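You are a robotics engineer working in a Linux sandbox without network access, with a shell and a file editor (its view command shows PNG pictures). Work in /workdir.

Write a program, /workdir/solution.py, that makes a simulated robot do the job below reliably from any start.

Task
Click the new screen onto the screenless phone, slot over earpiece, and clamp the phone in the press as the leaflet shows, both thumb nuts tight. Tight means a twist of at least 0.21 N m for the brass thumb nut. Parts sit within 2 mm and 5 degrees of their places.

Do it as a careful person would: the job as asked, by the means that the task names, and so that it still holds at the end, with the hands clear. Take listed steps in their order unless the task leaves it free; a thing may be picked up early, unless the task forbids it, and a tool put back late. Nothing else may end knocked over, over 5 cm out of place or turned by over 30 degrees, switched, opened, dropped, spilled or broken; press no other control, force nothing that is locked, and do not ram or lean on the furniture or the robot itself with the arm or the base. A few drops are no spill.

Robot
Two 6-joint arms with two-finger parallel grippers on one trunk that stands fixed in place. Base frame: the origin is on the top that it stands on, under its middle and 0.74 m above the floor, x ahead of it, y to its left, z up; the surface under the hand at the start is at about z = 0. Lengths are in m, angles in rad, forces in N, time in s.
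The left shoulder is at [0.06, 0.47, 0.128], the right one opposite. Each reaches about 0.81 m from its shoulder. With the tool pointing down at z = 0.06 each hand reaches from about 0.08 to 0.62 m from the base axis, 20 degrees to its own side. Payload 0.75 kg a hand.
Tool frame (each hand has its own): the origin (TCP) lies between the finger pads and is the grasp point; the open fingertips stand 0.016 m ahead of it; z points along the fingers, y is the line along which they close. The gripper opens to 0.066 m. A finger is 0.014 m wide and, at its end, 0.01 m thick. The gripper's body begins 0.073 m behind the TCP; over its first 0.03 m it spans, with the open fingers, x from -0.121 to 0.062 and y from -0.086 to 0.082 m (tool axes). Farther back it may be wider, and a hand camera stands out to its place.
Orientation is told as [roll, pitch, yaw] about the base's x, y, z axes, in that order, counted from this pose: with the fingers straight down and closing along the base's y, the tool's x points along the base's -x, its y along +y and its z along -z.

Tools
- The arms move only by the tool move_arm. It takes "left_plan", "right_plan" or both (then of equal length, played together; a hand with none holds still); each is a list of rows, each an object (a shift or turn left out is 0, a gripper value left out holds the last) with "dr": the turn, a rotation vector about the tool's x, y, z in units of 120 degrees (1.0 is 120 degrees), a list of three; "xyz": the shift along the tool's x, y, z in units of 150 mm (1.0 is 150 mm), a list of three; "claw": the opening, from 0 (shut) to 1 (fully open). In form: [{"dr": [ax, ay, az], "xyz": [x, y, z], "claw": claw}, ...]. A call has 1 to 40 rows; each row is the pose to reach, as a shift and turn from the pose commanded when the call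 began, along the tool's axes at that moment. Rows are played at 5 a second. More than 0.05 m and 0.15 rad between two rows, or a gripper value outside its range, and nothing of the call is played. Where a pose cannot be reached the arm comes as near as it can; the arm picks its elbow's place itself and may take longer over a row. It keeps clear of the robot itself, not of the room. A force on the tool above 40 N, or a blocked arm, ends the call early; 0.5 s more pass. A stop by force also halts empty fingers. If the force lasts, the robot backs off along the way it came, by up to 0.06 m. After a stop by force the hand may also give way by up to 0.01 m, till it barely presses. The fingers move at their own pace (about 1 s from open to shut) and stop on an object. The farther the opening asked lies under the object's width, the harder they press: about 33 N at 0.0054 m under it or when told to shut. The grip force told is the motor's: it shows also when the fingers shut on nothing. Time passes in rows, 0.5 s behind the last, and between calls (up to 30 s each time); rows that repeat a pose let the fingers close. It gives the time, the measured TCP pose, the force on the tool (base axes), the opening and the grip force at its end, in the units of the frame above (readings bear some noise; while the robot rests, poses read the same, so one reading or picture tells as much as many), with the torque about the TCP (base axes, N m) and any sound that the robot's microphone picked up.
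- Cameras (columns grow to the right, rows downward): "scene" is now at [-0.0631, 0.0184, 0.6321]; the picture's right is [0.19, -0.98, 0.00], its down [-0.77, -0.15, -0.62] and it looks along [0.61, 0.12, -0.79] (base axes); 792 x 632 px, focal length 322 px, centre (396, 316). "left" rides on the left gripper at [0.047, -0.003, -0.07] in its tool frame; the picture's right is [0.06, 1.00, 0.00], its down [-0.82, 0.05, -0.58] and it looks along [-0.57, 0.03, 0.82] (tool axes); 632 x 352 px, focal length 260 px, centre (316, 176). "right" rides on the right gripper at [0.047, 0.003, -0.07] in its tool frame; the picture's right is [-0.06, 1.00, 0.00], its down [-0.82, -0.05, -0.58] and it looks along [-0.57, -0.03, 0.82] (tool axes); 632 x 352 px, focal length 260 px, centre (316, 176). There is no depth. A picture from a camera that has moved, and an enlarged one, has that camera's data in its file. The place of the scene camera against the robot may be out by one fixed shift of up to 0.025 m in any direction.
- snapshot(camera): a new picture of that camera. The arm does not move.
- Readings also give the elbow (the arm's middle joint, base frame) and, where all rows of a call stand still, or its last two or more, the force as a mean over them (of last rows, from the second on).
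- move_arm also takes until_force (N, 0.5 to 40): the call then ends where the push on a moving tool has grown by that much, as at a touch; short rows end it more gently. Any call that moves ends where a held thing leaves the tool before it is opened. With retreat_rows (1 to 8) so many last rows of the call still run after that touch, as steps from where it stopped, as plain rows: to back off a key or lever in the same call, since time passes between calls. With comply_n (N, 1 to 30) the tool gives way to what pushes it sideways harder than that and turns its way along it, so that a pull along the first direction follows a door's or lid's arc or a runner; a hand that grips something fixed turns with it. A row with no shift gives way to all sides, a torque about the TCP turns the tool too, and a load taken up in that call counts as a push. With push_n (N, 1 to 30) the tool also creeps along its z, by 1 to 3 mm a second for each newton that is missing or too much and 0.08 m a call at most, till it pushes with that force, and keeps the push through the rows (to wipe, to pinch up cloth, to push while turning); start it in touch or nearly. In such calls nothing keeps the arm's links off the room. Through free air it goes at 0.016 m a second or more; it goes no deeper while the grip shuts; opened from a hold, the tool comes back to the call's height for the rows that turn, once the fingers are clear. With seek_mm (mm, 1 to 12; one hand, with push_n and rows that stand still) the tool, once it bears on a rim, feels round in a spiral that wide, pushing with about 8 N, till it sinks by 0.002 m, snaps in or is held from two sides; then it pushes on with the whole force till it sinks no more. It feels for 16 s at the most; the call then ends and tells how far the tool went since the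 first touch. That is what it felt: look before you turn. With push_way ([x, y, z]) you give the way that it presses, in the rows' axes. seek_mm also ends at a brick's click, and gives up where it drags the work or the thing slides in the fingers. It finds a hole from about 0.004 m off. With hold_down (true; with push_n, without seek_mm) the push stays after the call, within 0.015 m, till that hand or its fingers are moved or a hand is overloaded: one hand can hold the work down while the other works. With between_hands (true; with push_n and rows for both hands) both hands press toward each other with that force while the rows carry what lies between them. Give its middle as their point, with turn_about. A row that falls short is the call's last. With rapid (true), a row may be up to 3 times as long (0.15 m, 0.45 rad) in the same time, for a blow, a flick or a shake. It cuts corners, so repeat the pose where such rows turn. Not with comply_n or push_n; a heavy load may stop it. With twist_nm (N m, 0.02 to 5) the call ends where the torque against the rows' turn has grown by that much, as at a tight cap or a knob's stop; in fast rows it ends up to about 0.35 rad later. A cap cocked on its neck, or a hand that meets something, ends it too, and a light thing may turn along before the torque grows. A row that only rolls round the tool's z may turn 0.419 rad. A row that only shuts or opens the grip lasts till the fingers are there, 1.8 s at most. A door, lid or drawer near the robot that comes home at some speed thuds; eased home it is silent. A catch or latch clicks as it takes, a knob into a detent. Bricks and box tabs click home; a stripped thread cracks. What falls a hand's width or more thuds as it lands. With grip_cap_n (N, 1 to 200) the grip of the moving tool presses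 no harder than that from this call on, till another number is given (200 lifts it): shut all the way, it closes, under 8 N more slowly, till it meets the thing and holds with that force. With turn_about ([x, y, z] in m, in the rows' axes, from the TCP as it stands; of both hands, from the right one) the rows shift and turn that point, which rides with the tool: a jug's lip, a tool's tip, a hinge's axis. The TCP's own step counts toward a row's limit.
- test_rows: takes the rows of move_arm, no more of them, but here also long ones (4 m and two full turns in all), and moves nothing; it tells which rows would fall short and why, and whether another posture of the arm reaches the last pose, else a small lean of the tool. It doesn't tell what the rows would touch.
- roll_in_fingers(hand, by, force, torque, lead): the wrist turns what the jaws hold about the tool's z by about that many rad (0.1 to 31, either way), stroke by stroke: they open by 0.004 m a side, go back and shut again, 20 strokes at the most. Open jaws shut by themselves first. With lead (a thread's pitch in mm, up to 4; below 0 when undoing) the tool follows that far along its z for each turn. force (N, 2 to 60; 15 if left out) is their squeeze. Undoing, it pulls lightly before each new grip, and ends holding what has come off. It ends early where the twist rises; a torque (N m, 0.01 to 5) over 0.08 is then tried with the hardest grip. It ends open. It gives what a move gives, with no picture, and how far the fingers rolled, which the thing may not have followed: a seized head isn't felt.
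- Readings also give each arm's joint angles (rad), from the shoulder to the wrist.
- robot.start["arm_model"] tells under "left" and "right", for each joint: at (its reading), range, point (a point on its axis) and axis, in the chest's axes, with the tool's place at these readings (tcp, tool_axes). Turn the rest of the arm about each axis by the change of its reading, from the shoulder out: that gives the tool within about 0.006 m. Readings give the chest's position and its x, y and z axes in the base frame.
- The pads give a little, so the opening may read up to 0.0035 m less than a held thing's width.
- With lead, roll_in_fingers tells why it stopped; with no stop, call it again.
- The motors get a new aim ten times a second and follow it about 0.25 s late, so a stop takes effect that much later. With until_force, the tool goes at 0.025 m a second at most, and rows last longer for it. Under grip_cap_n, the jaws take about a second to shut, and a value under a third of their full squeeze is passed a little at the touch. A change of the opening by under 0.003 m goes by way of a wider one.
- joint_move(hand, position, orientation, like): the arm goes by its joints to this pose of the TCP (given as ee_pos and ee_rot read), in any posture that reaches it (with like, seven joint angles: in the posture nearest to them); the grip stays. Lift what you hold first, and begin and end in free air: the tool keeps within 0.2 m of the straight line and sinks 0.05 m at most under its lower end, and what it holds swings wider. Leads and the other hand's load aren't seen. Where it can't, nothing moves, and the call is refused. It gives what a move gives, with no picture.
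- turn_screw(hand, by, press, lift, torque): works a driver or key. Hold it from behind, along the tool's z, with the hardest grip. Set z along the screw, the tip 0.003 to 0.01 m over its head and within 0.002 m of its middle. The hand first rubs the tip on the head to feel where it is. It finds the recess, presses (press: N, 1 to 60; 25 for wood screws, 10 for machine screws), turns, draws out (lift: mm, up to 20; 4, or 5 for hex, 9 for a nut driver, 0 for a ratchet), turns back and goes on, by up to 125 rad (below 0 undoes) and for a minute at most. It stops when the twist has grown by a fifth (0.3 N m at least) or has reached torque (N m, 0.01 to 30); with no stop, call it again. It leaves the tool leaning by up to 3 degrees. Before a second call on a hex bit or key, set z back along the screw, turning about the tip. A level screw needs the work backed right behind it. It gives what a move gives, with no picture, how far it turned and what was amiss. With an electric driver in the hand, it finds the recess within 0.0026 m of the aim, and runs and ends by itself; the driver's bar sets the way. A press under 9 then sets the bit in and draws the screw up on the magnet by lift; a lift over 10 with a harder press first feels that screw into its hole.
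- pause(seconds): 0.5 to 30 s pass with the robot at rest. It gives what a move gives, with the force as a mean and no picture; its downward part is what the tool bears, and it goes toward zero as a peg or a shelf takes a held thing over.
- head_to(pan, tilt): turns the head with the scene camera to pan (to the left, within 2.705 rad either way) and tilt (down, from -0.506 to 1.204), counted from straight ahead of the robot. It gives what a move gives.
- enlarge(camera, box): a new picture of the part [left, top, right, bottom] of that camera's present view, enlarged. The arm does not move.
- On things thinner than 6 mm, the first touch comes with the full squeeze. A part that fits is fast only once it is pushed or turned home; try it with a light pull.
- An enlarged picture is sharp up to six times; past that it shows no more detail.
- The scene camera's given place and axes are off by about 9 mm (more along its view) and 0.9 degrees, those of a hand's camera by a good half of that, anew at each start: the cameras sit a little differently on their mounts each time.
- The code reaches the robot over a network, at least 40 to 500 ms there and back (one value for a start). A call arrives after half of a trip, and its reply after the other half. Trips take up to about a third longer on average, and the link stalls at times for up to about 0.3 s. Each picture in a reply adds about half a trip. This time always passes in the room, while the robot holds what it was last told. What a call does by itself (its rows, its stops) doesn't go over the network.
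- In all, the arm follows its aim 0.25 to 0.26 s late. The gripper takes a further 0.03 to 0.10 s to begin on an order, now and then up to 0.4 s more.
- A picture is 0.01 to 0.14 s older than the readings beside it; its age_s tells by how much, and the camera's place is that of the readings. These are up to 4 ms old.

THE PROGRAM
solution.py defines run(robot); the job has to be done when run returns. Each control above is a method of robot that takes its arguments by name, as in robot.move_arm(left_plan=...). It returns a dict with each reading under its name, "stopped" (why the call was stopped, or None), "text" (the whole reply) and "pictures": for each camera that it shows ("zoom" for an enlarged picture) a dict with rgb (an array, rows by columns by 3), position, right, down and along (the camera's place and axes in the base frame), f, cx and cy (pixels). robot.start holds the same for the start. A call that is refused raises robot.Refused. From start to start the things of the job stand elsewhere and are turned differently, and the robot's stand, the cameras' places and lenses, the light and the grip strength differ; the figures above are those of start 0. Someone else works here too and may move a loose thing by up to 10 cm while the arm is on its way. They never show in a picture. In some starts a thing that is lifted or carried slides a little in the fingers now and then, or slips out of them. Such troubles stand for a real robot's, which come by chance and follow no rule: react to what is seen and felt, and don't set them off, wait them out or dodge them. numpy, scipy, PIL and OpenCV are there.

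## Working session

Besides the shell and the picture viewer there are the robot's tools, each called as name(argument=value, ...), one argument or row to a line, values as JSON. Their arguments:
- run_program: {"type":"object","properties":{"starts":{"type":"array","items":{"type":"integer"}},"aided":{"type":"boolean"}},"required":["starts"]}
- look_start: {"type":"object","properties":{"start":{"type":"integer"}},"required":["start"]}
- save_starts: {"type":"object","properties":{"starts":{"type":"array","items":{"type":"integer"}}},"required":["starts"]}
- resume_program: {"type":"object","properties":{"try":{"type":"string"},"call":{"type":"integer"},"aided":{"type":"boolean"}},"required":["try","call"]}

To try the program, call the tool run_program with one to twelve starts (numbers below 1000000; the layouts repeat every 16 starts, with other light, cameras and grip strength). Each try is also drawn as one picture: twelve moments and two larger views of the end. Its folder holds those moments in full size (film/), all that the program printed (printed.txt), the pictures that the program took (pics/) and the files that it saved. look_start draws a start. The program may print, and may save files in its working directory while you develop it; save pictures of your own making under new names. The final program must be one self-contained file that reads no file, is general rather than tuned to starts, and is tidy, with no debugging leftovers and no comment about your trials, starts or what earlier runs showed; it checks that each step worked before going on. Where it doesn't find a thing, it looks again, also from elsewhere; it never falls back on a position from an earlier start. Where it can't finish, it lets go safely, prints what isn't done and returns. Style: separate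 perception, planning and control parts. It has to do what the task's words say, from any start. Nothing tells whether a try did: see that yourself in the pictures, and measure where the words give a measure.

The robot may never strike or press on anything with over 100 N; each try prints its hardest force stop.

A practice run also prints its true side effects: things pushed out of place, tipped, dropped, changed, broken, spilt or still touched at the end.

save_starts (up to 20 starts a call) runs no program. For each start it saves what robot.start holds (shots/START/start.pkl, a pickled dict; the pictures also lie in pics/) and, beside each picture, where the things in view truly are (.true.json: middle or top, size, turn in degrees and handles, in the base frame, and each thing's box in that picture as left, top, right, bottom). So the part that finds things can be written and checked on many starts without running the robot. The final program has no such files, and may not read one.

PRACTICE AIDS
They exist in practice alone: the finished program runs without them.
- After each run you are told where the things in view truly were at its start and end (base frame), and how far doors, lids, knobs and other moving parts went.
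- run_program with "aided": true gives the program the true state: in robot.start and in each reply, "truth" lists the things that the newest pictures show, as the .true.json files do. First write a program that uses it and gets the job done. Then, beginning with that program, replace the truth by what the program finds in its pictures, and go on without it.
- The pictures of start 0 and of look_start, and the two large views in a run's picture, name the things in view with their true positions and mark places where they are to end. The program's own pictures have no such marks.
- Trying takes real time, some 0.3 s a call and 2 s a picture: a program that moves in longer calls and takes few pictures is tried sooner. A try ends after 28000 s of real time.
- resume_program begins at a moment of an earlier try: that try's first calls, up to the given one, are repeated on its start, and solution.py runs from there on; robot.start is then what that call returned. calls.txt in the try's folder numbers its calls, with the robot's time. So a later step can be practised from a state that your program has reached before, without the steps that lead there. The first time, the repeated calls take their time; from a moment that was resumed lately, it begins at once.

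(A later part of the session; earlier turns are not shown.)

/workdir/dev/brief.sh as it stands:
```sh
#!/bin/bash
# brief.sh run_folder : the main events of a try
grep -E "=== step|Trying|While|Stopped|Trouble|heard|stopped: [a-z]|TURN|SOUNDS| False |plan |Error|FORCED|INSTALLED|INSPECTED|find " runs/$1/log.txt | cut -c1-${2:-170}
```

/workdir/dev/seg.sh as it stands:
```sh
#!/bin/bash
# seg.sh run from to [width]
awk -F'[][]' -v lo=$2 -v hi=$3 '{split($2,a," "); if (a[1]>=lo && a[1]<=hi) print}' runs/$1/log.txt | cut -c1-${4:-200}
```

```bash
cd /workdir; dev/brief.sh 040_start117 200 | grep -v "plan nut" | head -120
```

```text
[  0    5s] === step 0 look at the bench
[  5   25s] find mould True (84.7 165.4 0.8 | 0.8 0.4 111.1) f.mould:1.00/228
[  6   30s] find plate True (347.8 257.3 11.9 | 0.4 0.7 67.9) f.plate:0.99/152
[  8   43s] find pad True (273.6 289.7 8.9 | 0.5 0.2 68.1) f.pad:0.98/146
[  9   61s] find screen True (349.2 -296.9 17.6 | -0.5 -0.4 -83.1) f.screen:1.00/156
[ 10   71s] find phone True (266.4 -309.2 15.0 | -0.5 -0.4 -83.1) f.phone:1.00/222
[ 11   74s] find nut True (156.8 -65.2 0.6 | -0.5 0.2 -0.0) f.nut:1.00/81
[ 12   78s] find nut True (440.8 17.1 2.4 | -0.4 1.1 -0.0) f.nut:0.89/81
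[ 14   98s] === step 1 put the mould on the studs
[ 14   98s] plan mould ('1.43', 'left', 'grasp', '(-0.2 0.0 14.5 | 0.0 -15.0 0.0)', 'goal', '(321.1 -33.5 14.0 | 0.0 0.0 -90.5)')
[ 39  153s] === step 2 lay the phone in the mould
[ 39  154s] plan phone ('0.47', 'right', 'grasp', '(-4.0 0.0 11.3 | 0.0 0.0 180.0)', 'goal', '(320.6 -33.3 22.0 | 0.0 0.0 -90.8)')
[ 77  230s] === step 3 lay the screen on the phone
[ 77  230s] plan screen ('0.51', 'right', 'grasp', '(-4.0 0.0 9.3 | 0.0 0.0 180.0)', 'goal', '(320.7 -34.1 28.5 | 0.0 0.0 -90.1)')
[ 98  272s] === step 4 click the screen on
[103  281s]     move_arm stopped: None ['heard: snap']
[106  285s] === step 5 lay the pad on
[106  285s] plan pad ('1.81', 'left', 'grasp', '(-0.2 0.0 14.0 | 0.0 -15.0 0.0)', 'goal', '(321.1 -33.5 29.5 | 0.0 0.0 -90.5)')
[179  448s] plan pad None
[179  448s] plan pad None
[179  453s] plan pad None
[179  455s] plan pad None
[179  456s] plan pad None
[179  458s] plan pad None
[179  458s] Trying again: the pad is out of reach.
[184  480s] find pad True (321.6 -34.3 29.4 | 1.5 -0.1 89.6) f.pad:0.98/135
[187  495s] === step 6 lay the plate on
[187  495s] plan plate ('1.82', 'left', 'grasp', '(-0.2 0.0 15.0 | 0.0 -15.0 0.0)', 'goal', '(321.1 -33.5 37.5 | 0.0 0.0 -90.5)')
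[258  671s] plan plate ('0.95', 'right', 'grasp', '(4.0 0.0 16.4 | 0.0 0.0 0.0)', 'goal', '(321.1 -33.5 37.5 | 0.0 0.0 89.5)')
[315  786s] plan plate ('0.87', 'right', 'grasp', '(4.0 0.0 16.0 | 0.0 0.0 0.0)', 'goal', '(321.1 -33.5 37.5 | 0.0 0.0 89.5)')
[353  869s] plan plate ('0.32', 'right', 'grasp', '(4.0 0.0 13.3 | 0.0 0.0 0.0)', 'goal', '(321.1 -33.5 37.5 | 0.0 0.0 89.5)')
[389  941s] plan plate ('1.66', 'right', 'grasp', '(4.0 0.0 20.0 | 0.0 0.0 0.0)', 'goal', '(321.1 -33.5 37.5 | 0.0 0.0 89.5)')
[461 1089s] plan plate ('1.30', 'right', 'grasp', '(4.0 0.0 18.2 | 0.0 0.0 0.0)', 'goal', '(321.1 -33.5 37.5 | 0.0 0.0 89.5)')
[549 1240s] plan plate ('0.30', 'right', 'grasp', '(4.0 0.0 13.3 | 0.0 0.0 0.0)', 'goal', '(321.1 -33.5 37.5 | 0.0 0.0 89.5)')
[551 1243s] part plate False {} hand moved (0.00 0.00 0.00 | 0.00 0.00 0.00) err (-12.56 1.26 1.07 | -1.52 -2.97 6.11)
[551 1243s] Trying again: the plate is not where it was.
[556 1255s] find plate True (322.8 -32.5 42.7 | 2.4 0.1 89.3) f.plate:0.97/130
[577 1303s] plan plate ('0.32', 'right', 'grasp', '(4.0 0.0 13.3 | 0.0 0.0 0.0)', 'goal', '(321.1 -33.5 37.5 | 0.0 0.0 89.5)')
[621 1395s]     move_arm stopped: None ['heard: pop']
[622 1399s]     move_arm stopped: None ['heard: snap']
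[640 1447s]     move_arm stopped: None ['heard: pop']
[641 1450s]     move_arm stopped: None ['heard: snap']
[652 1472s] plan plate ('1.05', 'right', 'grasp', '(4.0 0.0 16.9 | 0.0 0.0 0.0)', 'goal', '(321.1 -33.5 37.5 | 0.0 0.0 89.5)')
[716 1588s]     move_arm stopped: None ['heard: pop']
[717 1590s]     move_arm stopped: None ['heard: snap']
[746 1653s] plan plate ('1.17', 'right', 'grasp', '(4.0 0.0 17.5 | 0.0 0.0 0.0)', 'goal', '(321.1 -33.5 37.5 | 0.0 0.0 89.5)')
[807 1783s] stack plate False {} hand moved (0.00 0.00 0.00 | 0.00 0.00 0.00) err (-13.12 -0.62 -0.50 | -1.73 -2.83 6.12)
[807 1783s] Trying again: the plate is not to be seen in the press.
[812 1796s] find plate True (323.2 -33.3 35.9 | 2.4 0.1 89.5) f.plate:0.98/124
[820 1820s]     move_arm stopped: None ['heard: pop']
[822 1827s]     move_arm stopped: None ['heard: snap']
[833 1851s] plan plate ('1.10', 'right', 'grasp', '(4.0 0.0 17.2 | 0.0 0.0 0.0)', 'goal', '(321.1 -33.5 37.5 | 0.0 0.0 89.5)')
[864 1923s] plan plate ('1.38', 'right', 'grasp', '(4.0 0.0 18.6 | 0.0 0.0 0.0)', 'goal', '(321.1 -33.5 37.5 | 0.0 0.0 89.5)')
[905 2016s] stack plate False {} hand moved (0.00 0.00 0.00 | 0.00 0.00 0.00) err (-12.88 1.07 -0.23 | -1.43 -2.97 6.08)
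[905 2016s] Trying again: the plate is not to be seen in the press.
[910 2034s] find plate True (322.5 -34.0 35.7 | 2.4 0.0 89.6) f.plate:0.98/128
[913 2046s] === step 7 run the nuts down
[960 2143s] stack nut False {} hand moved (0.00 0.00 0.00 | 0.00 0.00 0.00) err (-7.89 12.64 1.28 | 2.14 -5.64 6.52)
[960 2143s] Trying again: the nut is not to be seen in the press.
[968 2187s] find nut False (319.9 -116.6 55.0 | 0.1 -0.5 59.5) f.nut:0.51/101
[970 2221s] find nut True (320.3 -118.0 56.7 | -50.3 53.7 -29.0) c.nut:0.69/86
[987 2301s] find nut True (238.5 -116.7 -1.4 | -0.0 1.0 -0.0) f.nut:0.99/81
[1154 2717s]     move_arm stopped: None ['heard: pop']
[1156 2721s] === step 8 tighten the nuts
[1161 2729s] TURN 1 (0.4, False) 0.05 z 47.83
[1172 2749s] TURN 0 (0.8, False) 0.01 z 47.83
[1182 2771s] TURN 1 (0.8, False) 0.08 z 47.83
[1189 2788s]     move_arm stopped: None ['heard: snap']
[1190 2790s]     move_arm stopped: None ['heard: pop']
[1193 2795s] TURN 0 (0.8, False) 0.03 z 47.83
[1207 2823s] TURN 1 (0.8, False) 0.47 z 47.83
[1219 2851s] TURN 0 (0.8, False) 0.09 z 47.83
[1231 2881s] TURN 1 (0.8, False) 0.44 z 47.83
[1246 2913s] TURN 0 (0.8, False) 0.52 z 47.83
[1259 2941s]     move_arm stopped: None ['heard: snap']
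[1260 2943s]     move_arm stopped: None ['heard: pop']
[1260 2943s] TURN 1 (0.8, False) 0.41 z 47.83
[1260 2943s] Trying again: the screen has come loose.
[1283 3001s]     move_arm stopped: None ['heard: snap']
[1284 3003s]     move_arm stopped: None ['heard: pop']
[1297 3029s] TURN 0 (0.4, False) 0.05 z 48.31
[1307 3049s]     move_arm stopped: None ['heard: snap']
[1308 3050s]     move_arm stopped: None ['heard: pop']
[1308 3050s] TURN 1 (0.8, False) 0.05 z 48.30
[1318 3072s] TURN 0 (0.8, False) 0.08 z 48.31
[1326 3089s]     move_arm stopped: None ['heard: snap']
[1327 3091s]     move_arm stopped: None ['heard: pop']
[1330 3096s] TURN 1 (0.8, False) 0.07 z 48.30
[1340 3118s] TURN 0 (0.8, False) 0.05 z 48.31
[1356 3152s] TURN 1 (0.8, False) 0.41 z 48.30
[1367 3176s]     move_arm stopped: None ['heard: snap']
[1368 3177s]     move_arm stopped: None ['heard: pop']
[1369 3179s] TURN 0 (0.8, False) 0.45 z 48.31
[1379 3200s] TURN 1 (0.8, False) 0.49 z 48.30
[1379 3200s] Trying again: the screen has come loose.
[1408 3262s]     move_arm stopped: None ['heard: snap']
[1409 3264s]     move_arm stopped: None ['heard: pop']
[1415 3271s] TURN 0 (0.4, False) 0.00 z 48.78
[1426 3291s] TURN 1 (0.8, False) 0.04 z 48.77
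[1436 3314s] TURN 0 (0.8, False) 0.03 z 48.78
[1447 3339s] TURN 1 (0.8, False) 0.13 z 48.77
[1458 3364s] TURN 0 (0.8, False) 0.10 z 48.78
[1472 3393s]     move_arm stopped: None ['heard: snap']
[1473 3396s]     move_arm stopped: None ['heard: pop']
[1473 3396s] TURN 1 (0.8, False) 0.42 z 48.77
[1483 3415s]     move_arm stopped: None ['heard: snap']
[1484 3416s]     move_arm stopped: None ['heard: pop']
[1486 3420s]     move_arm stopped: None ['heard: snap']
[1487 3422s]     move_arm stopped: None ['heard: pop']
[1487 3422s] TURN 0 (0.8, False) 0.47 z 48.78
[1497 3442s] TURN 1 (0.8, False) 0.43 z 48.77
    _say('=== step', k, name); step(); _save(job, k + 1)
    raise Trouble(complaint)
<run_path>.Trouble: the screen has come loose
[1500 3448s] SOUNDS ['snap', 'pop', 'snap', 'pop', 'snap', 'pop', 'snap', 'pop', 'snap', 'pop', 'snap', 'pop', 'snap', 'pop', 'snap', 'pop', 'snap', 'pop', 'snap', 'pop', 'snap', 'pop', 'snap', 'pop',
```

```bash
cd /workdir; dev/seg.sh 040_start117 106 187 200 | head -150; cat src/f_plan.py | head -60
```

```text
[106  285s] stack screen True {} hand moved (-0.08 0.23 0.25 | 0.05 0.05 -0.06) err (-14.59 2.03 -1.13 | 0.49 -2.54 6.14)
[106  285s]        c.press:0.69/55 c.phone:0.84/25 c.screen:0.94/66 f.press:0.74/227 f.mould:0.98/160 f.phone:0.62/50 f.screen:0.97/116
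[106  285s]        part moved (-0.01 0.19 -1.33 | -0.23 0.19 0.04) in press (-0.2 0.6 28.9 | -0.8 -0.1 -179.7) in hand (-2.5 0.6 -48.7 | -0.9 0.1 179.9)
[106  285s] === saved state 5 at call 106
[106  285s] === step 5 lay the pad on
[106  285s] plan pad ('1.81', 'left', 'grasp', '(-0.2 0.0 14.0 | 0.0 -15.0 0.0)', 'goal', '(321.1 -33.5 29.5 | 0.0 0.0 -90.5)')
[107  289s]     r travel/park 25 rows; at (299.0 -470.2 220.5 | -0.1 0.3 0.1) lag [ 1.3 -0.1 -1.6 -2.5  6.5  0.1] F [-0.2, 0.1, 0.1] Tz -0.03 gap 0.0
[109  294s]     l travel/pick 25 rows; at (296.0 299.5 88.7 | 0.1 -14.9 -112.1) lag [ 2.6 -1.2 -1.8 -2.6  1.2  2.1] F [-0.1, 1.3, -0.4] Tz 0.03 gap 66.0
[110  296s] part pad True {} hand moved (5.78 -1.04 2.15 | -0.17 0.29 0.24) err (9.33 1.96 -1.30 | -1.86 0.33 2.41)
[110  296s]        c.pad:0.96/72
[110  296s]        tip in part [-4.76 -0.72 54.88]
[111  298s]     l go/pick 5 rows; at (297.4 300.4 46.6 | 0.2 -14.9 -112.4) lag [-2.5  1.7 -2.7 -2.2 -0.5 -8.6] F [-0.5, 0.2, 0.3] Tz 0.02 gap 66.0
[112  299s] part pad True {} hand moved (-0.28 -0.27 -0.19 | -0.01 0.17 0.09) err (9.02 1.49 -1.64 | -1.88 0.61 2.50)
[112  299s]        c.pad:0.99/74
[112  299s]        tip in part [-0.82  0.95 16.55]
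[113  301s]     l go/pick 6 rows; at (297.1 299.8 27.9 | 0.0 -14.8 -111.9) lag [ 1.1  2.6 -3.8 -5.  -0.4  4.6] F [0.0, 0.0, 0.1] Tz 0.01 gap 66.0
[114  302s]     l grip/pick/attempt 1 rows; at (297.3 299.4 28.0 | 0.2 -14.8 -112.0) lag [ 2.1  2.3 -4.  -4.9 -2.   4.7] F [-1.1, 0.6, -0.3] Tz 0.0 gap 55.1
[115  306s]     l travel/carry 23 rows; at (236.8 -32.4 76.4 | 0.2 -14.8 -90.7) lag [ 0.8 -5.8  5.2 -0.3 -0.3 -2.2] F [-1.6, 3.4, -0.8] Tz 0.03 gap 55.1
[116  309s] held pad True c.pad:0.99/72 moved (0.43 1.66 0.10 | 0.14 -0.23 0.11) in hand (-2.9 0.2 -13.6 | 0.0 14.6 0.1)
[117  312s]     l go/bring_over 10 rows; at (323.6 -33.9 89.0 | 0.1 -14.6 -90.6) lag [ -2.7   7.6 -13.6  -1.3   4.3  -1.8] F [2.2, -4.0, 0.7] Tz -0.02 gap 55.1
[119  317s] stack pad True {} hand moved (1.31 0.44 -0.51 | -0.16 -0.12 -0.13) err (0.31 -0.57 -1.75 | -0.67 -1.70 2.05)
[119  317s]        c.press:1.00/12 c.pad:0.99/73 f.press:0.81/133 f.mould:0.97/121 f.phone:0.44/34 f.screen:0.99/80 f.pad:0.97/99
[119  317s]        part moved (-0.32 -0.02 0.11 | -0.49 -0.03 -0.04) in press (0.7 -2.9 76.7 | -0.1 -0.2 -179.9) in hand (-3.2 0.1 -13.5 | -0.5 14.5 0.1)
[120  320s]     l go/bring_over 3 rows; at (323.2 -33.6 79.4 | 0.8 -14.6 -90.7) lag [-2.2  3.4 -7.8 -3.3  1.3 -0.3] F [1.1, -2.0, -0.8] Tz -0.03 gap 55.1
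[121  321s]     l nudge/settle 3 rows; at (321.4 -34.4 81.0 | 0.2 -14.7 -91.0) lag [-0.2  1.  -7.2  1.9  5.2 -7. ] F [-2.5, 4.5, -1.3] Tz 0.02 gap 55.1
[123  325s] stack pad True {} hand moved (0.30 -0.70 0.10 | 0.11 0.07 0.05) err (0.63 -1.35 -1.63 | -0.57 -1.61 2.11)
[123  325s]        c.pad:0.96/73 f.press:0.77/113 f.mould:0.97/107 f.phone:0.27/30 f.screen:0.94/70 f.pad:0.98/99
[123  325s]        part moved (-0.16 0.03 -0.04 | -0.03 -0.05 -0.01) in press (-0.8 0.4 68.3 | -0.3 -0.2 179.5) in hand (-3.4 0.2 -13.5 | -0.5 14.5 0.1)
[124  327s]     l nudge/settle 3 rows; at (321.8 -34.1 80.9 | 0.4 -14.6 -90.7) lag [ 0.2 -3.9  1.2 -2.5 -3.9 -0.8] F [0.3, -0.1, -0.7] Tz 0.01 gap 55.1
[126  330s] stack pad True {} hand moved (-0.08 -0.04 -0.11 | 0.10 0.10 -0.07) err (0.54 -1.39 -1.77 | -0.45 -1.52 2.03)
[126  330s]        c.press:1.00/12 c.pad:0.99/73 f.press:0.78/115 f.mould:0.96/111 f.phone:0.27/30 f.screen:0.93/71 f.pad:0.97/99
[126  330s]        part moved (0.20 -0.00 0.02 | 0.05 0.04 -0.01) in press (-0.9 -0.7 68.5 | -0.1 -0.0 180.0) in hand (-3.2 0.2 -13.5 | -0.5 14.5 0.1)
[127  333s]     l sink/enter 5 rows; at (321.9 -34.2 71.1 | -0.1 -13.9 -90.7) lag [-0.4 -2.7 -1.2  0.6 -4.4 -3.4] F [-1.8, 2.0, -1.1] Tz 0.04 gap 55.1
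[129  336s] stack pad True {} hand moved (0.13 -0.21 0.11 | 0.03 -0.07 -0.01) err (0.74 -1.61 -1.60 | -0.42 -1.57 2.03)
[129  336s]        c.press:0.92/13 c.pad:0.99/73 f.press:0.76/119 f.mould:0.98/87 f.phone:0.21/28 f.screen:0.92/64 f.pad:0.98/99
[129  336s]        part moved (0.03 -0.00 -0.06 | 0.13 -0.03 0.04) in press (-0.8 -0.6 58.4 | -0.4 0.5 179.9) in hand (-3.2 0.2 -13.6 | -0.3 14.5 0.1)
[130  339s]     l go/slide_down 6 rows; at (322.9 -34.3 57.9 | 0.7 -15.0 -90.6) lag [ -2.  -10.9 -14.5  -1.2  14.2   3.3] F [-2.6, 7.0, 8.3] Tz -0.04 gap 55.1
[131  341s]     l slide_down/place 3 rows; at (322.9 -34.3 58.0 | 0.7 -15.0 -90.7) lag [ 0.2 -0.3  0.2 -0.6 -0.2 -1.5] F [0.7, -0.5, -0.2] Tz -0.04 gap 55.1
[133  347s] stack pad True {} hand moved (0.38 0.14 1.17 | -0.05 -0.82 0.55) err (0.98 -1.42 -0.62 | -0.48 -2.38 2.60)
[133  347s]        c.press:0.50/28 c.pad:0.92/62 f.press:0.74/153 f.mould:0.97/76 f.phone:0.29/17 f.screen:0.98/34 f.pad:0.94/79
[133  347s]        part moved (-0.17 0.02 0.19 | -0.31 0.63 0.01) in press (-1.2 -2.2 44.4 | 0.4 -0.7 179.6) in hand (-3.3 0.2 -13.3 | -0.6 15.1 0.1)
[134  351s]     l nudge/settle 3 rows; at (322.0 -33.7 56.6 | 0.5 -15.7 -90.7) lag [-0.1  0.3 -0.6 -2.  -4.8  2.4] F [-0.4, 2.3, -1.6] Tz -0.03 gap 55.1
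[135  352s]     l nudge/settle 3 rows; at (322.0 -33.3 50.3 | 0.2 -15.3 -91.0) lag [-1.1  0.6 -0.5 -0.1 -1.8 -4.5] F [1.8, -1.2, -0.3] Tz -0.01 gap 55.1
[136  354s]     l nudge/settle 3 rows; at (322.0 -33.4 46.9 | -0.1 -15.2 -90.9) lag [-0.9  1.9 -0.7 -0.4 -2.  -2.9] F [1.0, -1.0, 0.2] Tz -0.01 gap 55.1
[137  355s]     l go/slide_down 3 rows; at (322.3 -34.2 46.9 | 0.7 -15.2 -90.7) lag [-1.6  5.5 -7.7  0.5  0.2 -0.1] F [2.1, -2.2, -0.7] Tz -0.01 gap 55.1
[138  357s]     l grip/let_go/place 1 rows; at (322.7 -34.9 47.2 | 0.9 -15.4 -90.8) lag [-1.2  5.6 -8.2 -0.3 -3.4 -1.3] F [1.9, -4.0, -0.9] Tz -0.02 gap 61.8
[139  358s]     l go/let_go 5 rows; at (323.0 -35.0 81.4 | 1.0 -15.3 -90.8) lag [ 0.5  1.5 -0.5 -2.9 -1.   1.8] F [-2.2, 1.4, -1.4] Tz 0.03 gap 61.8
[141  364s] stack pad True {} hand moved (2.27 -0.41 -0.35 | -0.38 -0.22 0.16) err (3.08 -1.77 -0.86 | -0.85 -2.54 2.69)
[141  364s]        c.press:0.70/71 c.mould:0.87/11 c.phone:0.67/15 c.screen:0.25/12 c.pad:0.78/63 f.press:0.72/207 f.mould:0.95/65 f.phone:0.05/21 f.screen:0.95/20 f.pad:0.73/103
[141  364s]        part moved (-0.48 -0.99 -2.27 | 6.42 -0.68 -0.45) in press (-0.5 -0.5 28.6 | 6.6 -0.8 179.6) in hand (-13.1 -2.3 -52.3 | 5.0 14.8 -0.3)
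[142  371s]     l travel/park 27 rows; at (299.2 469.9 220.3 | 0.1 0.1 0.2) lag [ 1.3 -1.8  0.4 -0.9  2.7  4. ] F [1.0, -0.5, 1.6] Tz 0.0 gap 61.8
[144  378s]     r travel/press_on 24 rows; at (320.1 -46.4 65.2 | -0.0 0.0 89.3) lag [ 1.6  2.1 -0.2 -0.6 -1.7 -1.2] F [1.4, 1.0, 0.1] Tz 0.02 gap 0.0
[146  382s] stack pad True {} hand moved (0.15 -0.09 0.27 | 0.07 0.02 0.09) err (-14.44 2.10 -0.84 | 0.63 -2.45 6.36)
[146  382s]        c.press:0.85/46 c.mould:1.00/9 c.phone:0.09/11 c.pad:0.86/29 f.press:0.74/206 f.mould:0.94/65 f.phone:0.00/20 f.screen:0.65/20 f.pad:0.76/105
[146  382s]        part moved (-0.03 -0.37 0.97 | -0.10 0.24 0.11) in press (-0.5 0.0 29.5 | 6.5 -0.5 179.7) in hand (12.6 -0.7 -36.8 | 6.3 -0.5 -179.9)
[147  383s]     r go/press_on 3 rows; at (320.3 -47.2 52.6 | 0.0 0.2 89.2) lag [ 0.6  2.4  1.3 -1.2 -1.2 -0.2] F [-0.3, -0.8, 0.6] Tz 0.02 gap 0.0
[148  386s]     r sink/press_on 5 rows; at (320.5 -47.1 52.5 | 0.1 0.2 89.2) lag [ -0.3 -33.5  -2.6   0.2   2.1  -0.3] F [-3.4, -6.0, 14.9] Tz -0.01 gap 0.0
[149  388s]     r sink/press_on 5 rows; at (320.6 -47.0 52.5 | 0.1 0.2 89.2) lag [ -0.1 -41.   -0.8  -0.    0.1  -0.1] F [-2.3, -4.3, 15.6] Tz 0.02 gap 0.0
[150  390s]     r go/press_on 6 rows; at (321.3 -46.9 80.3 | -0.0 0.1 88.8) lag [-0.5  3.2 -2.4 -1.7  0.3  4.7] F [2.1, 2.1, 0.3] Tz 0.01 gap 0.0
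[152  394s] stack pad True {} hand moved (0.06 0.44 0.03 | -0.01 0.02 -0.03) err (-14.34 2.65 -0.82 | 0.51 -2.49 6.22)
[152  394s]        c.press:0.76/45 c.mould:0.87/12 c.phone:0.17/12 c.pad:0.80/30 f.press:0.74/207 f.mould:0.96/65 f.phone:0.05/20 f.screen:0.65/20 f.pad:0.76/104
[152  394s]        part moved (0.11 -0.00 -0.19 | -0.01 0.12 0.03) in press (-0.6 -0.0 29.3 | 6.5 -0.4 179.8) in hand (12.9 -0.0 -52.3 | 6.3 -0.3 -179.6)
[153  397s]     r travel/press_on 8 rows; at (320.7 -37.8 66.2 | 0.2 0.1 89.2) lag [  0.2   8.2 -12.2   2.1   6.6   2.5] F [0.9, 1.1, 0.0] Tz -0.01 gap 0.0
[155  401s] stack pad True {} hand moved (0.08 -0.24 0.26 | 0.10 -0.01 0.05) err (-14.27 2.22 -0.62 | 0.56 -2.53 6.28)
[155  401s]        c.press:0.85/46 c.phone:0.09/11 c.pad:0.93/29 f.press:0.74/207 f.mould:0.97/65 f.phone:0.05/20 f.screen:0.70/20 f.pad:0.78/105
[155  401s]        part moved (0.02 0.04 -0.07 | 0.04 -0.03 -0.01) in press (-0.6 -0.1 29.2 | 6.5 -0.4 179.8) in hand (3.8 -0.3 -38.0 | 6.5 -0.4 -179.8)
[156  402s]     r go/press_on 3 rows; at (320.1 -39.3 54.6 | 0.2 0.3 89.3) lag [ 0.4  4.5 -7.1  0.2  8.4  0.2] F [-0.5, -1.3, 0.0] Tz 0.01 gap 0.0
[157  404s]     r sink/press_on 5 rows; at (320.2 -39.1 52.3 | 0.6 0.9 89.4) lag [  0.5 -22.6 -13.9  -1.2  14.3   0. ] F [-2.2, -3.7, 10.9] Tz -0.01 gap 0.0
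[158  405s]     r sink/press_on 5 rows; at (320.5 -38.9 52.3 | 0.7 1.1 89.3) lag [ -0.1 -37.7  -6.2  -0.2   6.    1. ] F [-5.6, -8.6, 17.4] Tz -0.03 gap 0.0
[159  408s]     r go/press_on 6 rows; at (320.2 -39.6 80.0 | 0.3 0.3 89.0) lag [-0.6  6.  -4.1  1.   5.   4.4] F [3.0, 4.5, 0.3] Tz -0.01 gap 0.0
[161  411s] stack pad True {} hand moved (-0.08 0.29 0.15 | 0.04 -0.04 -0.02) err (-14.34 2.56 -0.50 | 0.52 -2.61 6.17)
[161  411s]        c.press:0.79/48 c.phone:0.08/12 c.pad:0.94/31 f.press:0.78/206 f.mould:0.95/65 f.phone:0.00/20 f.screen:0.75/20 f.pad:0.76/104
[161  411s]        part moved (-0.30 0.09 0.13 | 0.00 0.06 0.03) in press (-0.3 -0.1 29.4 | 6.5 -0.4 179.8) in hand (6.0 -1.5 -51.8 | 6.6 -0.1 -179.7)
[162  415s]     r travel/press_on 8 rows; at (321.0 -38.6 65.2 | 0.1 0.1 89.2) lag [-1.   4.5 -2.1  0.3 -0.2  0.3] F [0.8, 1.0, -0.6] Tz 0.02 gap 0.0
[164  418s] stack pad True {} hand moved (-0.08 -0.11 0.13 | -0.03 -0.11 0.12) err (-14.45 2.35 -0.37 | 0.54 -2.70 6.37)
[164  418s]        c.press:0.67/44 c.phone:0.09/11 c.pad:0.93/29 f.press:0.77/207 f.mould:0.95/65 f.phone:0.00/20 f.screen:0.80/20 f.pad:0.77/104
[164  418s]        part moved (-0.02 -0.00 -0.04 | -0.03 -0.07 -0.04) in press (-0.3 -0.1 29.3 | 6.5 -0.5 179.8) in hand (4.7 -0.2 -37.0 | 6.5 -0.5 -179.8)
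[165  419s]     r go/press_on 3 rows; at (321.1 -39.4 54.7 | 0.0 0.0 89.3) lag [-2.2 -0.3  0.9  0.6  0.1 -2.7] F [-1.7, -3.1, -1.1] Tz 0.01 gap 0.0
[166  421s]     r sink/press_on 5 rows; at (320.7 -39.4 52.0 | 0.3 0.3 89.3) lag [  0.3 -27.9  -3.1   0.9   2.7   0.2] F [-3.1, -4.0, 10.2] Tz -0.05 gap 0.0
[167  423s]     r sink/press_on 5 rows; at (320.9 -39.2 51.9 | 0.5 0.7 89.3) lag [  0.3 -34.5 -11.5  -1.   12.7   1.6] F [-5.2, -8.9, 17.6] Tz -0.02 gap 0.0
[168  425s]     r go/press_on 6 rows; at (320.9 -38.8 80.5 | -0.0 0.2 89.1) lag [ 0.1  3.6 -1.7 -2.7  0.8  4.2] F [1.6, 2.7, -0.5] Tz -0.02 gap 0.0
[170  428s] stack pad True {} hand moved (-0.13 0.18 0.38 | -0.16 -0.14 0.08) err (-14.53 2.55 -0.06 | 0.28 -2.89 6.33)
[170  428s]        c.press:0.81/47 c.phone:0.08/12 c.pad:0.90/30 f.press:0.78/206 f.mould:0.95/65 f.phone:0.05/20 f.screen:0.90/20 f.pad:0.77/104
[170  428s]        part moved (-0.08 -0.01 0.15 | -0.03 -0.07 -0.07) in press (-0.2 -0.1 29.5 | 6.4 -0.5 179.7) in hand (5.0 -0.6 -52.0 | 6.4 -0.5 -179.9)
[171  431s]     r travel/press_on 8 rows; at (320.0 -43.0 67.9 | -0.1 0.1 89.2) lag [ 0.2 -4.9  5.5 -3.1  0.4  0.1] F [0.9, 0.8, -0.1] Tz 0.01 gap 0.0
[173  435s] stack pad True {} hand moved (-0.22 -0.63 0.07 | -0.00 -0.14 0.02) err (-14.73 1.88 0.02 | 0.36 -3.00 6.45)
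[173  435s]        c.press:0.88/47 c.phone:0.10/10 c.pad:0.97/29 f.press:0.78/207 f.mould:0.95/65 f.phone:0.00/20 f.screen:0.85/20 f.pad:0.77/104
[173  435s]        part moved (0.00 0.03 -0.14 | -0.03 0.09 0.04) in press (-0.2 -0.2 29.3 | 6.4 -0.4 179.7) in hand (9.0 -0.5 -39.8 | 6.2 -0.4 -180.0)
[174  436s]     r go/press_on 3 rows; at (320.2 -43.2 54.9 | 0.1 0.2 89.1) lag [-1.7 -2.6  5.   0.2  1.  -0.9] F [-2.0, -1.9, -1.1] Tz 0.0 gap 0.0
[175  437s]     r sink/press_on 5 rows; at (319.9 -43.6 51.4 | 0.2 0.5 89.1) lag [  0.4 -29.    1.3  -0.7  -1.8   0.8] F [-1.0, -1.5, 12.4] Tz 0.01 gap 0.0
[176  440s]     r sink/press_on 5 rows; at (320.0 -43.5 51.4 | 0.3 0.6 89.1) lag [  0.1 -39.4  -3.5  -0.4   3.4   0.2] F [-4.8, -5.8, 15.9] Tz 0.0 gap 0.0
[177  442s]     r go/press_on 6 rows; at (319.9 -42.4 80.4 | 0.2 0.2 88.9) lag [-0.6  1.6  2.7  0.7  0.8  3.9] F [2.0, 4.1, 0.5] Tz -0.03 gap 0.0
[179  445s] stack pad True {} hand moved (-0.04 0.30 0.20 | -0.11 -0.02 -0.06) err (-14.71 2.32 0.15 | 0.15 -3.05 6.27)
[179  445s]        c.press:0.95/50 c.phone:0.08/12 c.pad:0.93/29 f.press:0.76/206 f.mould:0.97/65 f.phone:0.00/20 f.screen:0.70/20 f.pad:0.77/105
[179  445s]        part moved (0.41 -0.14 -0.03 | 0.00 0.10 0.04) in press (-0.6 -0.0 29.3 | 6.4 -0.4 179.8) in hand (8.5 -1.7 -52.2 | 6.6 -0.2 -179.7)
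[179  448s] plan pad None
[179  448s] plan pad None
[179  453s] plan pad None
[179  455s] plan pad None
[179  456s] plan pad None
[179  458s] plan pad None
[179  458s] Trying again: the pad is out of reach.
[180  464s]     r grip/back_out/install 1 rows; at (320.0 -42.9 80.6 | 0.2 0.1 89.2) lag [-1.6 -1.6  7.   0.  -3.3 -0.9] F [1.7, 1.8, 0.5] Tz -0.04 gap 65.9
[181  469s]     r travel/park 24 rows; at (298.0 -472.4 221.8 | -0.2 0.2 -0.0) lag [-7.2 -4.5 -2.4 -3.7 10.  -6.3] F [0.5, 0.3, -0.5] Tz -0.04 gap 65.9
[184  480s] find pad True (321.6 -34.3 29.4 | 1.5 -0.1 89.6) f.pad:0.98/135
[185  488s]     r travel/inspect 24 rows; at (322.1 -30.5 92.7 | -0.1 0.1 89.8) lag [ 0.4  0.9 -0.  -2.4  0.2 -3.2] F [2.8, 4.2, 0.1] Tz 0.03 gap 65.9
[187  495s] stack pad True {} hand moved (1.73 -1.95 -1.18 | -0.93 -0.44 -0.39) err (-12.56 0.40 -1.14 | -0.88 -3.58 5.67)
[187  495s]        c.press:0.62/79 c.mould:1.00/11 c.phone:0.11/18 c.screen:0.00/11 c.pad:0.84/69 f.press:0.81/203 f.mould:0.94/66 f.phone:0.09/22 f.screen:0.96/23 f.pad:0.95/110
[187  495s]        part moved (1.10 0.66 -1.61 | -0.99 0.21 -0.20) in press (-0.9 -0.7 30.3 | 1.3 -0.4 0.3) in hand (-2.6 1.2 -65.0 | 0.6 -0.0 -0.4)
[187  495s] === saved state 6 at call 187
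[187  495s] === step 6 lay the plate on
[187  495s] plan plate ('1.82', 'left', 'grasp', '(-0.2 0.0 15.0 | 0.0 -15.0 0.0)', 'goal', '(321.1 -33.5 37.5 | 0.0 0.0 -90.5)')
# =============================================================================
# Planning
# =============================================================================

Move = namedtuple('Move', 'cost arm source grasp goal scrapes', defaults=[False])

# Of each part in the press: how high its underside lies when it is seated and when it enters its guide,
# and how high the things under the fingertips stand. Then how far the fingertips should reach below its
# underside for a firm hold, how closely it must be lined up, and its weight (N).
Handling = namedtuple('Handling', 'seat entry ledge depth play weight')
HANDLING = {name: Handling(*np.array(sizes) * MM, weight) for name, sizes, weight in [
    ('mould', (14.0, 61.0, 14.0, 3.0, 1.0), 1.0), ('phone', (22.0, 26.0, 14.0, 4.5, 0.85), 0.8),
    ('screen', (28.5, 29.5, 28.7, 6.5, 0.6), 0.2), ('pad', (29.5, 61.0, 29.5, 3.5, 1.0), 1.1),
    ('plate', (37.5, 61.0, 37.5, 2.5, 1.0), 3.0), ('nut', (55.0, 61.0, 47.5, -2.0, 0.9), 0.7)]}
PLATE_TOP = 47.5 * MM
LONGEST_STRETCH, TABLE_FRONT = 0.59, 0.53
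TIP_CORNERS = FINGER_TIP + np.array([[-4.8, 0, 0], [4.8, 0, 0]]) * MM
FINGER_PAD = FINGER_TIP - (0, 0, 4 * MM)
WHEEL_MIDDLE = np.array([0, 0, 9.9]) * MM


def opening_for(part):
    return min(part.shape.width + 14 * MM, FULL_GAP)


def tool_over(yaw, lean, height, centre=FINGER_TIP):
    """The tool's pose with a point of it over the origin, and with the fingertips at a height."""
    turn = flat(0, 0, 0, yaw) @ DOWN @ pose(turn=(0, lean, 0))
    return shifted(turn, (*-apply(turn, centre)[:2], height - apply(turn, TIP_CORNERS)[:, 2].min()))


def grasp_pose(part, yaw, lean, along, depth):
    """The tool's pose in a part's axes. A nut is held on the wrist's own axis."""
    return shifted(tool_over(yaw, lean, -depth, FINGER_TIP * (part.shape.symmetry > 0, 1, 1)), (along, 0, 0))


def is_upset(part):
    """Whether this is a nut that lies on its rim or on its back."""
    return not part.shape.symmetry and tilt_of(part.world) > 45 * DEG


def alike(part, T):
    """All poses in which a part lies just as it does at T."""
    return [T @ flat(0, 0, 0, yaw) for yaw in np.arange(0, 2 * np.pi - 0.01, part.shape.symmetry or 15 * DEG)]


def cloud(shape, spacing=7 * MM):
    """Points all over a shape's solids."""
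    points = []
    for corners in shape.corners:
        for k, a in enumerate(corners):
            points += [np.linspace(a, b, int(norm(a - b) / spacing) + 2) for b in corners[:k]]
    return np.unique((np.vstack(points) / (3 * MM)).round(), axis=0) * 3 * MM


def finger_sweep(part, margin):
    """Points on the fingers all along their way from open to shut on a part, in the tool's axes."""
    return np.array([(x, k * (gap / 2 + y), FINGER_TIP[2] - h)
                     for gap in np.linspace(part.shape.width, opening_for(part), 3) for k in (-1, 1)
                     for h in np.array([0, 8, 16, 28, 40]) * MM for y in (0.1 * h, 2.8 * MM + 0.45 * h + margin)
```

```bash
cd /workdir; cat src/e_control.py
```

```text
# =============================================================================
# Control
# =============================================================================

DOWN = np.diag([-1.0, 1.0, -1.0, 1.0])
JOINTS = [0, 1, 3, 4, 5, 6]
WAIST, SHOULDER, FOREARM, PITCH, ROLL = 0, 1, 3, 4, 5
TRAVEL_HEIGHT = 0.115


class Chain:
    """The kinematics of one arm."""

    def __init__(self, start, side):
        model, chest = start['arm_model'][side], np.array(start['chest position'])
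        self.at = np.array(model['at'])[JOINTS]
        self.limits = np.array(model['range'])[JOINTS]
        self.points = np.array(model['point'])[JOINTS] + chest
        self.axes = np.array(model['axis'])[JOINTS]
        self.axes /= np.linalg.norm(self.axes, axis=1, keepdims=True)
        self.home = pose(model['tcp'] + chest, Rotation.from_matrix(np.array(model['tool_axes']).T).as_rotvec())
        self.shoulder = self.points[SHOULDER]
        self.clockwise = -np.sign(self.axes[ROLL, 2])
        self.wrist = apply(inv(self.home), self.points[PITCH])

    def forward(self, q):
        """The tool's pose and its Jacobian, in the tool's axes."""
        T, points, axes = np.eye(4), [], []
        for point, axis, angle in zip(self.points, self.axes, q - self.at):
            points.append(apply(T, point))
            axes.append(T[:3, :3] @ axis)
            turn = pose(turn=axis * angle)
            turn[:3, 3] = point - turn[:3, :3] @ point
            T = T @ turn
        T, axes = T @ self.home, np.array(axes)
        return T, np.vstack([(np.cross(axes, T[:3, 3] - points) @ T[:3, :3]).T, (axes @ T[:3, :3]).T])

    def pose(self, q):
        return self.forward(q)[0]

    def inverse(self, T, q=None):
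        q = self.guess(T) if q is None else q.copy()
        for _ in range(30):
            now, J = self.forward(q)
            miss = between(now, T)
            if norm(miss) < 1e-6:
                break
            step = np.linalg.solve(J.T @ J + 1e-5 * np.eye(6), J.T @ miss)
            q += step * min(1, 0.4 / np.abs(step).max())
        return q

    def guess(self, T):
        """The start posture, with the waist and the roll turned toward a pose."""
        (x0, y0), (x1, y1) = (self.points[PITCH] - self.shoulder)[:2], (apply(T, self.wrist) - self.shoulder)[:2]
        swing = wrap(np.arctan2(y1, x1) - np.arctan2(y0, x0))
        q = self.at.copy()
        q[WAIST] += swing * np.sign(self.axes[WAIST, 2])
        q[ROLL] = wrap(q[ROLL] - self.clockwise * (yaw_of(T) - yaw_of(self.home) - swing))
        return q

    def stretch(self, T):
        """The distance from the shoulder to the wrist with the tool at a pose."""
        return norm(apply(T, self.wrist) - self.shoulder)

    def radius(self, q):
        return norm((self.pose(q)[:3, 3] - self.shoulder)[:2])


class HandError:
    """Learns how the true hand differs from its reading: by joint offsets, a shift, and a local rest."""

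    OFFSETS = np.array([0.012, 0.012, 0.012, 0.025, 0.025, 0.04])
    LOCAL, OLD, NEW = spread(2, 2, 0.7, 0.7), spread(1.5, 1.5, 0.6, 0.6), spread(0.02, 0.02, 0.01, 0.01)

    def __init__(self, chain):
        self.chain = chain
        self.places, self.errors, self.weights = [], [], None

    def describe(self, q):
        T, J = self.chain.forward(q)
        return q, np.c_[J * self.OFFSETS, np.vstack([T[:3, :3].T * 5 * MM, np.zeros((3, 3))])]

    def covariance(self, a, b):
        return a[1] @ b[1].T + np.exp(-(norm(a[0] - b[0]) / 0.5) ** 2) * np.diag(self.LOCAL ** 2)

    def learn(self, q, error):
        older = [k for k, place in enumerate(self.places) if norm(place[0] - q) > 0.06][-25:]
        self.places = [self.places[k] for k in older] + [self.describe(q)]
        self.errors = [self.errors[k] for k in older] + [error]
        K = np.block([[self.covariance(a, b) for b in self.places] for a in self.places])
        noise = np.concatenate([self.OLD] * len(older) + [self.NEW])
        self.weights = np.linalg.solve(K + np.diag(noise ** 2), np.concatenate(self.errors))

    def at(self, q):
        if not self.places:
            return np.zeros(6)
        here = self.describe(q)
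        return np.hstack([self.covariance(here, place) for place in self.places]) @ self.weights


class Arm:
    """Moves one soft arm so that its true hand comes to the pose asked for.

    The joints sag, stick and then jump. Each aim therefore leads its joint by
    the friction, and fine moves are repeated until the readings are right.
    """

    JUMP, BIAS = 0.002, np.array([3, 6, 6, 5, 5, 4]) * 1e-3
    PUSHING = 18.0

    def __init__(self, robot, side, sounds):
        self.robot, self.side, self.sounds = robot, side, sounds
        self.chain = Chain(robot.start, side)
        self.error = HandError(self.chain)
        self.hand = Body('hand', gripper_shape())
        self.blades = [Body('blade', blade_shape(k), parent=self.hand) for k in (-1, 1)]
        self.bulk = [self.hand] + self.blades
        self.q = np.array(robot.start[side + '_joint angles'])[JOINTS]
        self.reply = None
        self.read(robot.start)
        self.aim, self.bias, self.load = self.q.copy(), np.zeros(6), 0.0
        self.camera = Body('camera', parent=self.hand)
        self.camera.put(camera_pose(robot.start['pictures'][side]))
        self.mount = self.camera.local
        self.finger_views = []
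        self.calibrate_camera(View(robot.start['pictures'][side], self.camera))
        self.parked = False

    # ----- readings -----

    def read(self, reply):
        if reply is not self.reply:
            self.sounds += re.findall('[a-z]+', reply.get('heard') or '')
        self.reply = reply
        turn = Rotation.from_euler('xyz', reply[self.side + '_ee_rot']).as_rotvec()
        self.q = self.chain.inverse(pose(reply[self.side + '_ee_pos'], turn) @ DOWN,
                                    np.array(reply[self.side + '_joint angles'])[JOINTS])
        self.gap = reply[self.side + '_finger_gap']
        self.hand.local = self.true_pose(self.q)
        for k, blade in zip((-1, 1), self.blades):
            blade.local = pose((0, k * self.gap / 2, 0))

    def true_pose(self, q):
        return moved(self.chain.pose(q), self.error.at(q))

    def joints_for(self, T, near=None):
        q = self.chain.inverse(T, near)
        for _ in range(3):
            q = self.chain.inverse(T @ inv(moved(np.eye(4), self.error.at(q))), q)
        return q

    def learn(self):
        """Take the hand's present, measured pose as true."""
        self.error.learn(self.q, between(self.chain.pose(self.q), self.hand.world))

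    def picture(self):
        return View(self.robot.snapshot(camera=self.side)['pictures'][self.side], self.camera)

    def calibrate_camera(self, view):
        """Find how the camera sits on the hand, from the fingers that it sees."""
        fingers = [Body('finger', finger_shape(k), blade.local, self.hand) for k, blade in zip((-1, 1), self.blades)]
        self.finger_views += [(view, finger) for finger in fingers]
        self.camera.local = self.mount
        Fit(self.finger_views, {self.camera: spread(4.5, 5, 0.35, 0.35)}, []).search((4, 2, 1)).refine()

    # ----- moves -----

    def sag(self, q):
        T = self.chain.pose(q)
        outward = (T[:3, 3] - self.chain.shoulder)[:2]
        lean = T[:2, 2] @ outward / norm(outward)
        shoulder = (42 + 6.5 * self.load) * norm(outward) - 2.5
        return np.array([0, shoulder, 8.5 + 0.8 * self.load, 0, 8 * lean, 0]) * 1e-3 + self.bias

    def friction(self, q):
        return np.array([2.3, 3.5 + 23 * self.chain.radius(q), 7.5, 3.5, 4, 4]) * 1e-3

    def command(self, control, **arguments):
        try:
            self.read(control(**arguments))
        except self.robot.Refused as refusal:
            raise Trouble('the %s arm refused a move (%s)' % (self.side, refusal))

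    def play(self, aims, claw=None, **options):
        """Send joint aims as rows. Tells whether they ran to their end; a stop is a trouble unless the options ask for one."""
        self.parked = False
        for k in range(0, len(aims), 40):
            origin, rows = self.chain.pose(self.aim), []
            for aim in aims[k:k + 40]:
                step = between(origin, self.chain.pose(aim))
                rows.append({'xyz': (step[:3] / 0.15).tolist(), 'dr': (step[3:] / (120 * DEG)).tolist()})
            if claw is not None:
                rows[0]['claw'] = claw
            self.command(self.robot.move_arm, **{self.side + '_plan': rows}, **options)
            self.aim = aim
            stop = self.reply['stopped'] or ('out of reach' in self.reply['text'] and 'out of reach')
            if stop:
                self.rest()
                demand(options, 'the %s arm was %s' % (self.side, stop.split(';')[0]))
                return False
        return True

    def move_by_joints(self, aim):
        """Set the aim outright. Rows only shift it."""
        T = self.chain.pose(aim)
        self.command(self.robot.joint_move, hand=self.side, position=T[:3, 3].tolist(),
                     orientation=Rotation.from_matrix((T @ DOWN)[:3, :3]).as_euler('xyz').tolist(),
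                     like=list(self.reply[self.side + '_joint angles']))
        self.aim = aim

    def rest(self):
        """After a stop, whose place is not told: aim so that the arm stays where it is."""
        self.aim = self.q.copy()
        self.move_by_joints(self.q - self.sag(self.q))

    def spaced(self, aims, stride):
        """The aims with others between them, so that no row is too long."""
        out, last = [], self.aim
        for aim in aims:
            step = between(self.chain.pose(last), self.chain.pose(aim))
            count = int(max(norm(step[:3]) / stride, norm(step[3:]) / 0.12, np.abs(aim - last).max() / 0.12)) + 1
            out += [last + (aim - last) * (k + 1) / count for k in range(count)]
            last = aim
        return out

    def follow(self, way, stride, claw=None, rest=True, **options):
        """Go along joint readings. At the end the aim lets the joints rest, unless they are to push on."""
        aims, anchor, sense = [], self.q, np.zeros(6)
        for q in way:
            moves = np.abs(q - anchor) > 0.0012
            sense, anchor = np.where(moves, np.sign(q - anchor), sense), np.where(moves, q, anchor)
            aims.append(q - self.sag(q) + sense * self.friction(q))
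        last = way[-1] - self.sag(way[-1]) if rest else aims[-1]
        self.play(self.spaced(aims, stride) + [aims[-1], last], claw, **options)

    def line(self, start, target, stride):
        """Joint readings along the straight way from a posture to a pose."""
        origin, way = self.true_pose(start), [start]
        step = between(origin, target)
        count = int(max(norm(step[:3]) / stride, norm(step[3:]) / 0.1)) + 1
        for k in range(count):
            way.append(self.joints_for(moved(origin, step * (k + 1) / count), way[-1]))
        return way[1:]

    def go(self, *targets, stride=14 * MM, **options):
        """Go straight to each pose in turn."""
        way = [self.q]
        for target in targets:
            way += self.line(way[-1], target, stride)
        self.follow(way[1:], 30 * MM, **options)

    def travel(self, *targets, claw=None, lack=lambda T: TRAVEL_HEIGHT - T[2, 3]):
        """Up, over the poses and clear of the mast, and down to the last. lack(pose) tells how much higher the way must lie."""
        def lifted(T):
            return raised(T, max(lack(T), 0))

        up = self.line(self.q, lifted(self.hand.world), 10 * MM)
        tops = [self.joints_for(lifted(T)) for T in targets]
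        across = [up[-1]]
        for goal in [self.clear_of_mast(q) for q in across + tops] + tops[-1:]:
            across += list(np.linspace(across[-1], goal, int(np.abs(goal - across[-1]).max() / 0.02) + 2)[1:])
        across = [self.joints_for(lifted(self.true_pose(q)), q) for q in self.thinned(across)]
        self.follow(self.thinned([self.q] + up) + across + self.line(tops[-1], targets[-1], 20 * MM), 45 * MM, claw)

    def thinned(self, way):
        """The way after its first posture, with as few rows as a calm pace allows."""
        out = [way[0]]
        for q, after in zip(way[1:], way[2:]):
            step = between(self.chain.pose(out[-1]), self.chain.pose(after))
            if norm(step[:3]) > 32 * MM or norm(step[3:]) > 0.115:
                out.append(q)
        return out[1:] + [way[-1]]

    def clear_of_mast(self, q):
        q = q.copy()
        while norm(self.chain.pose(q)[:2, 3]) < 0.21:
            q[WAIST] -= 0.02
        return q

    def park(self):
        """Go out of the way, to where the arm hides nothing."""
        if not self.parked:
            place = pose((0.3, self.chain.shoulder[1], 0.22)) @ DOWN
            if self.hand.world[2, 3] < 0.2:
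                self.travel(place)
            self.move_by_joints(self.chain.inverse(place))
            self.parked = True

    def nudge(self, miss):
        """Lessen miss(q), a vector in m, with the joints that promise most for their jumps."""
        now = miss(self.q)
        J = np.array([miss(self.q + 1e-3 * unit) - now for unit in np.eye(6)]).T / 1e-3
        options = []
        for chosen in list(product((False, True), repeat=6))[1:]:
            step, part = np.zeros(6), J[:, chosen]
            step[list(chosen)] = -np.linalg.solve(part.T @ part + 4e-4 * np.eye(sum(chosen)), part.T @ now)
            if np.all(np.abs(step[list(chosen)]) > 0.0013):
                options.append((norm(now + J @ step) ** 2 + norm(part * self.JUMP) ** 2, step))
        if options:
            step = min(options, key=lambda option: option[0])[1]
            goal = self.q + step
            self.follow([goal], 30 * MM)
            self.bias = np.clip(self.bias + 0.2 * (step != 0) * np.clip(self.q - goal, -0.005, 0.005), -self.BIAS, self.BIAS)

    def settle(self, miss, good, tries):
        """Nudge until good(miss) holds, but do not keep pushing on something."""
        for _ in range(tries):
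            if good(miss(self.q)) or norm(self.reply[self.side + '_force']) > self.PUSHING:
                return
            self.nudge(miss)

    def by_shoulder(self, q, height):
        """The posture that lies higher by the shoulder's turn alone."""
        return q - np.eye(6)[SHOULDER] * height / self.chain.radius(q)

    def sink(self, depth, **options):
        """Go down by the shoulder alone, while the other joints stick where they are."""
        self.follow([self.by_shoulder(self.q, -depth * k) for k in (0.3, 0.65, 1)], 30 * MM, **options)

    def wipe(self, shift, force):
        """Press down on what is just below, and keep pressing along a level shift."""
        way = self.line(self.q, shifted(self.hand.world, shift), max(3.5 * MM, norm(shift) / 26))
        down = -self.chain.pose(self.aim)[2, :3]
        self.follow([self.q] * 9 + way, 30 * MM, push_n=force, push_way=down.tolist())
        self.rest()

    @property
    def wound(self):
        """How far the wrist is rolled from its middle, clockwise from above."""
        return self.chain.clockwise * self.q[ROLL]

    @property
    def roll_lag(self):
        """How far the wrist's roll trails its aim, clockwise from above."""
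        return self.chain.clockwise * self.aim[ROLL] - self.wound

    def roll_to(self, angle, gap=None, **options):
        """Turn the hand about its own axis, after opening to a gap if one is given. Tells whether it got there."""
        turn = np.eye(6)[ROLL] * (self.chain.clockwise * angle - self.aim[ROLL])
        aims = list(np.linspace(self.aim, self.aim + turn, int(norm(turn) / 0.4) + 2))
        return self.play(aims if gap else aims[1:], gap and gap / FULL_GAP, **options)

    def grip(self, gap):
        """Open to a gap, or shut with 0."""
        self.play([self.aim], claw=min(gap / FULL_GAP, 1.0))
```

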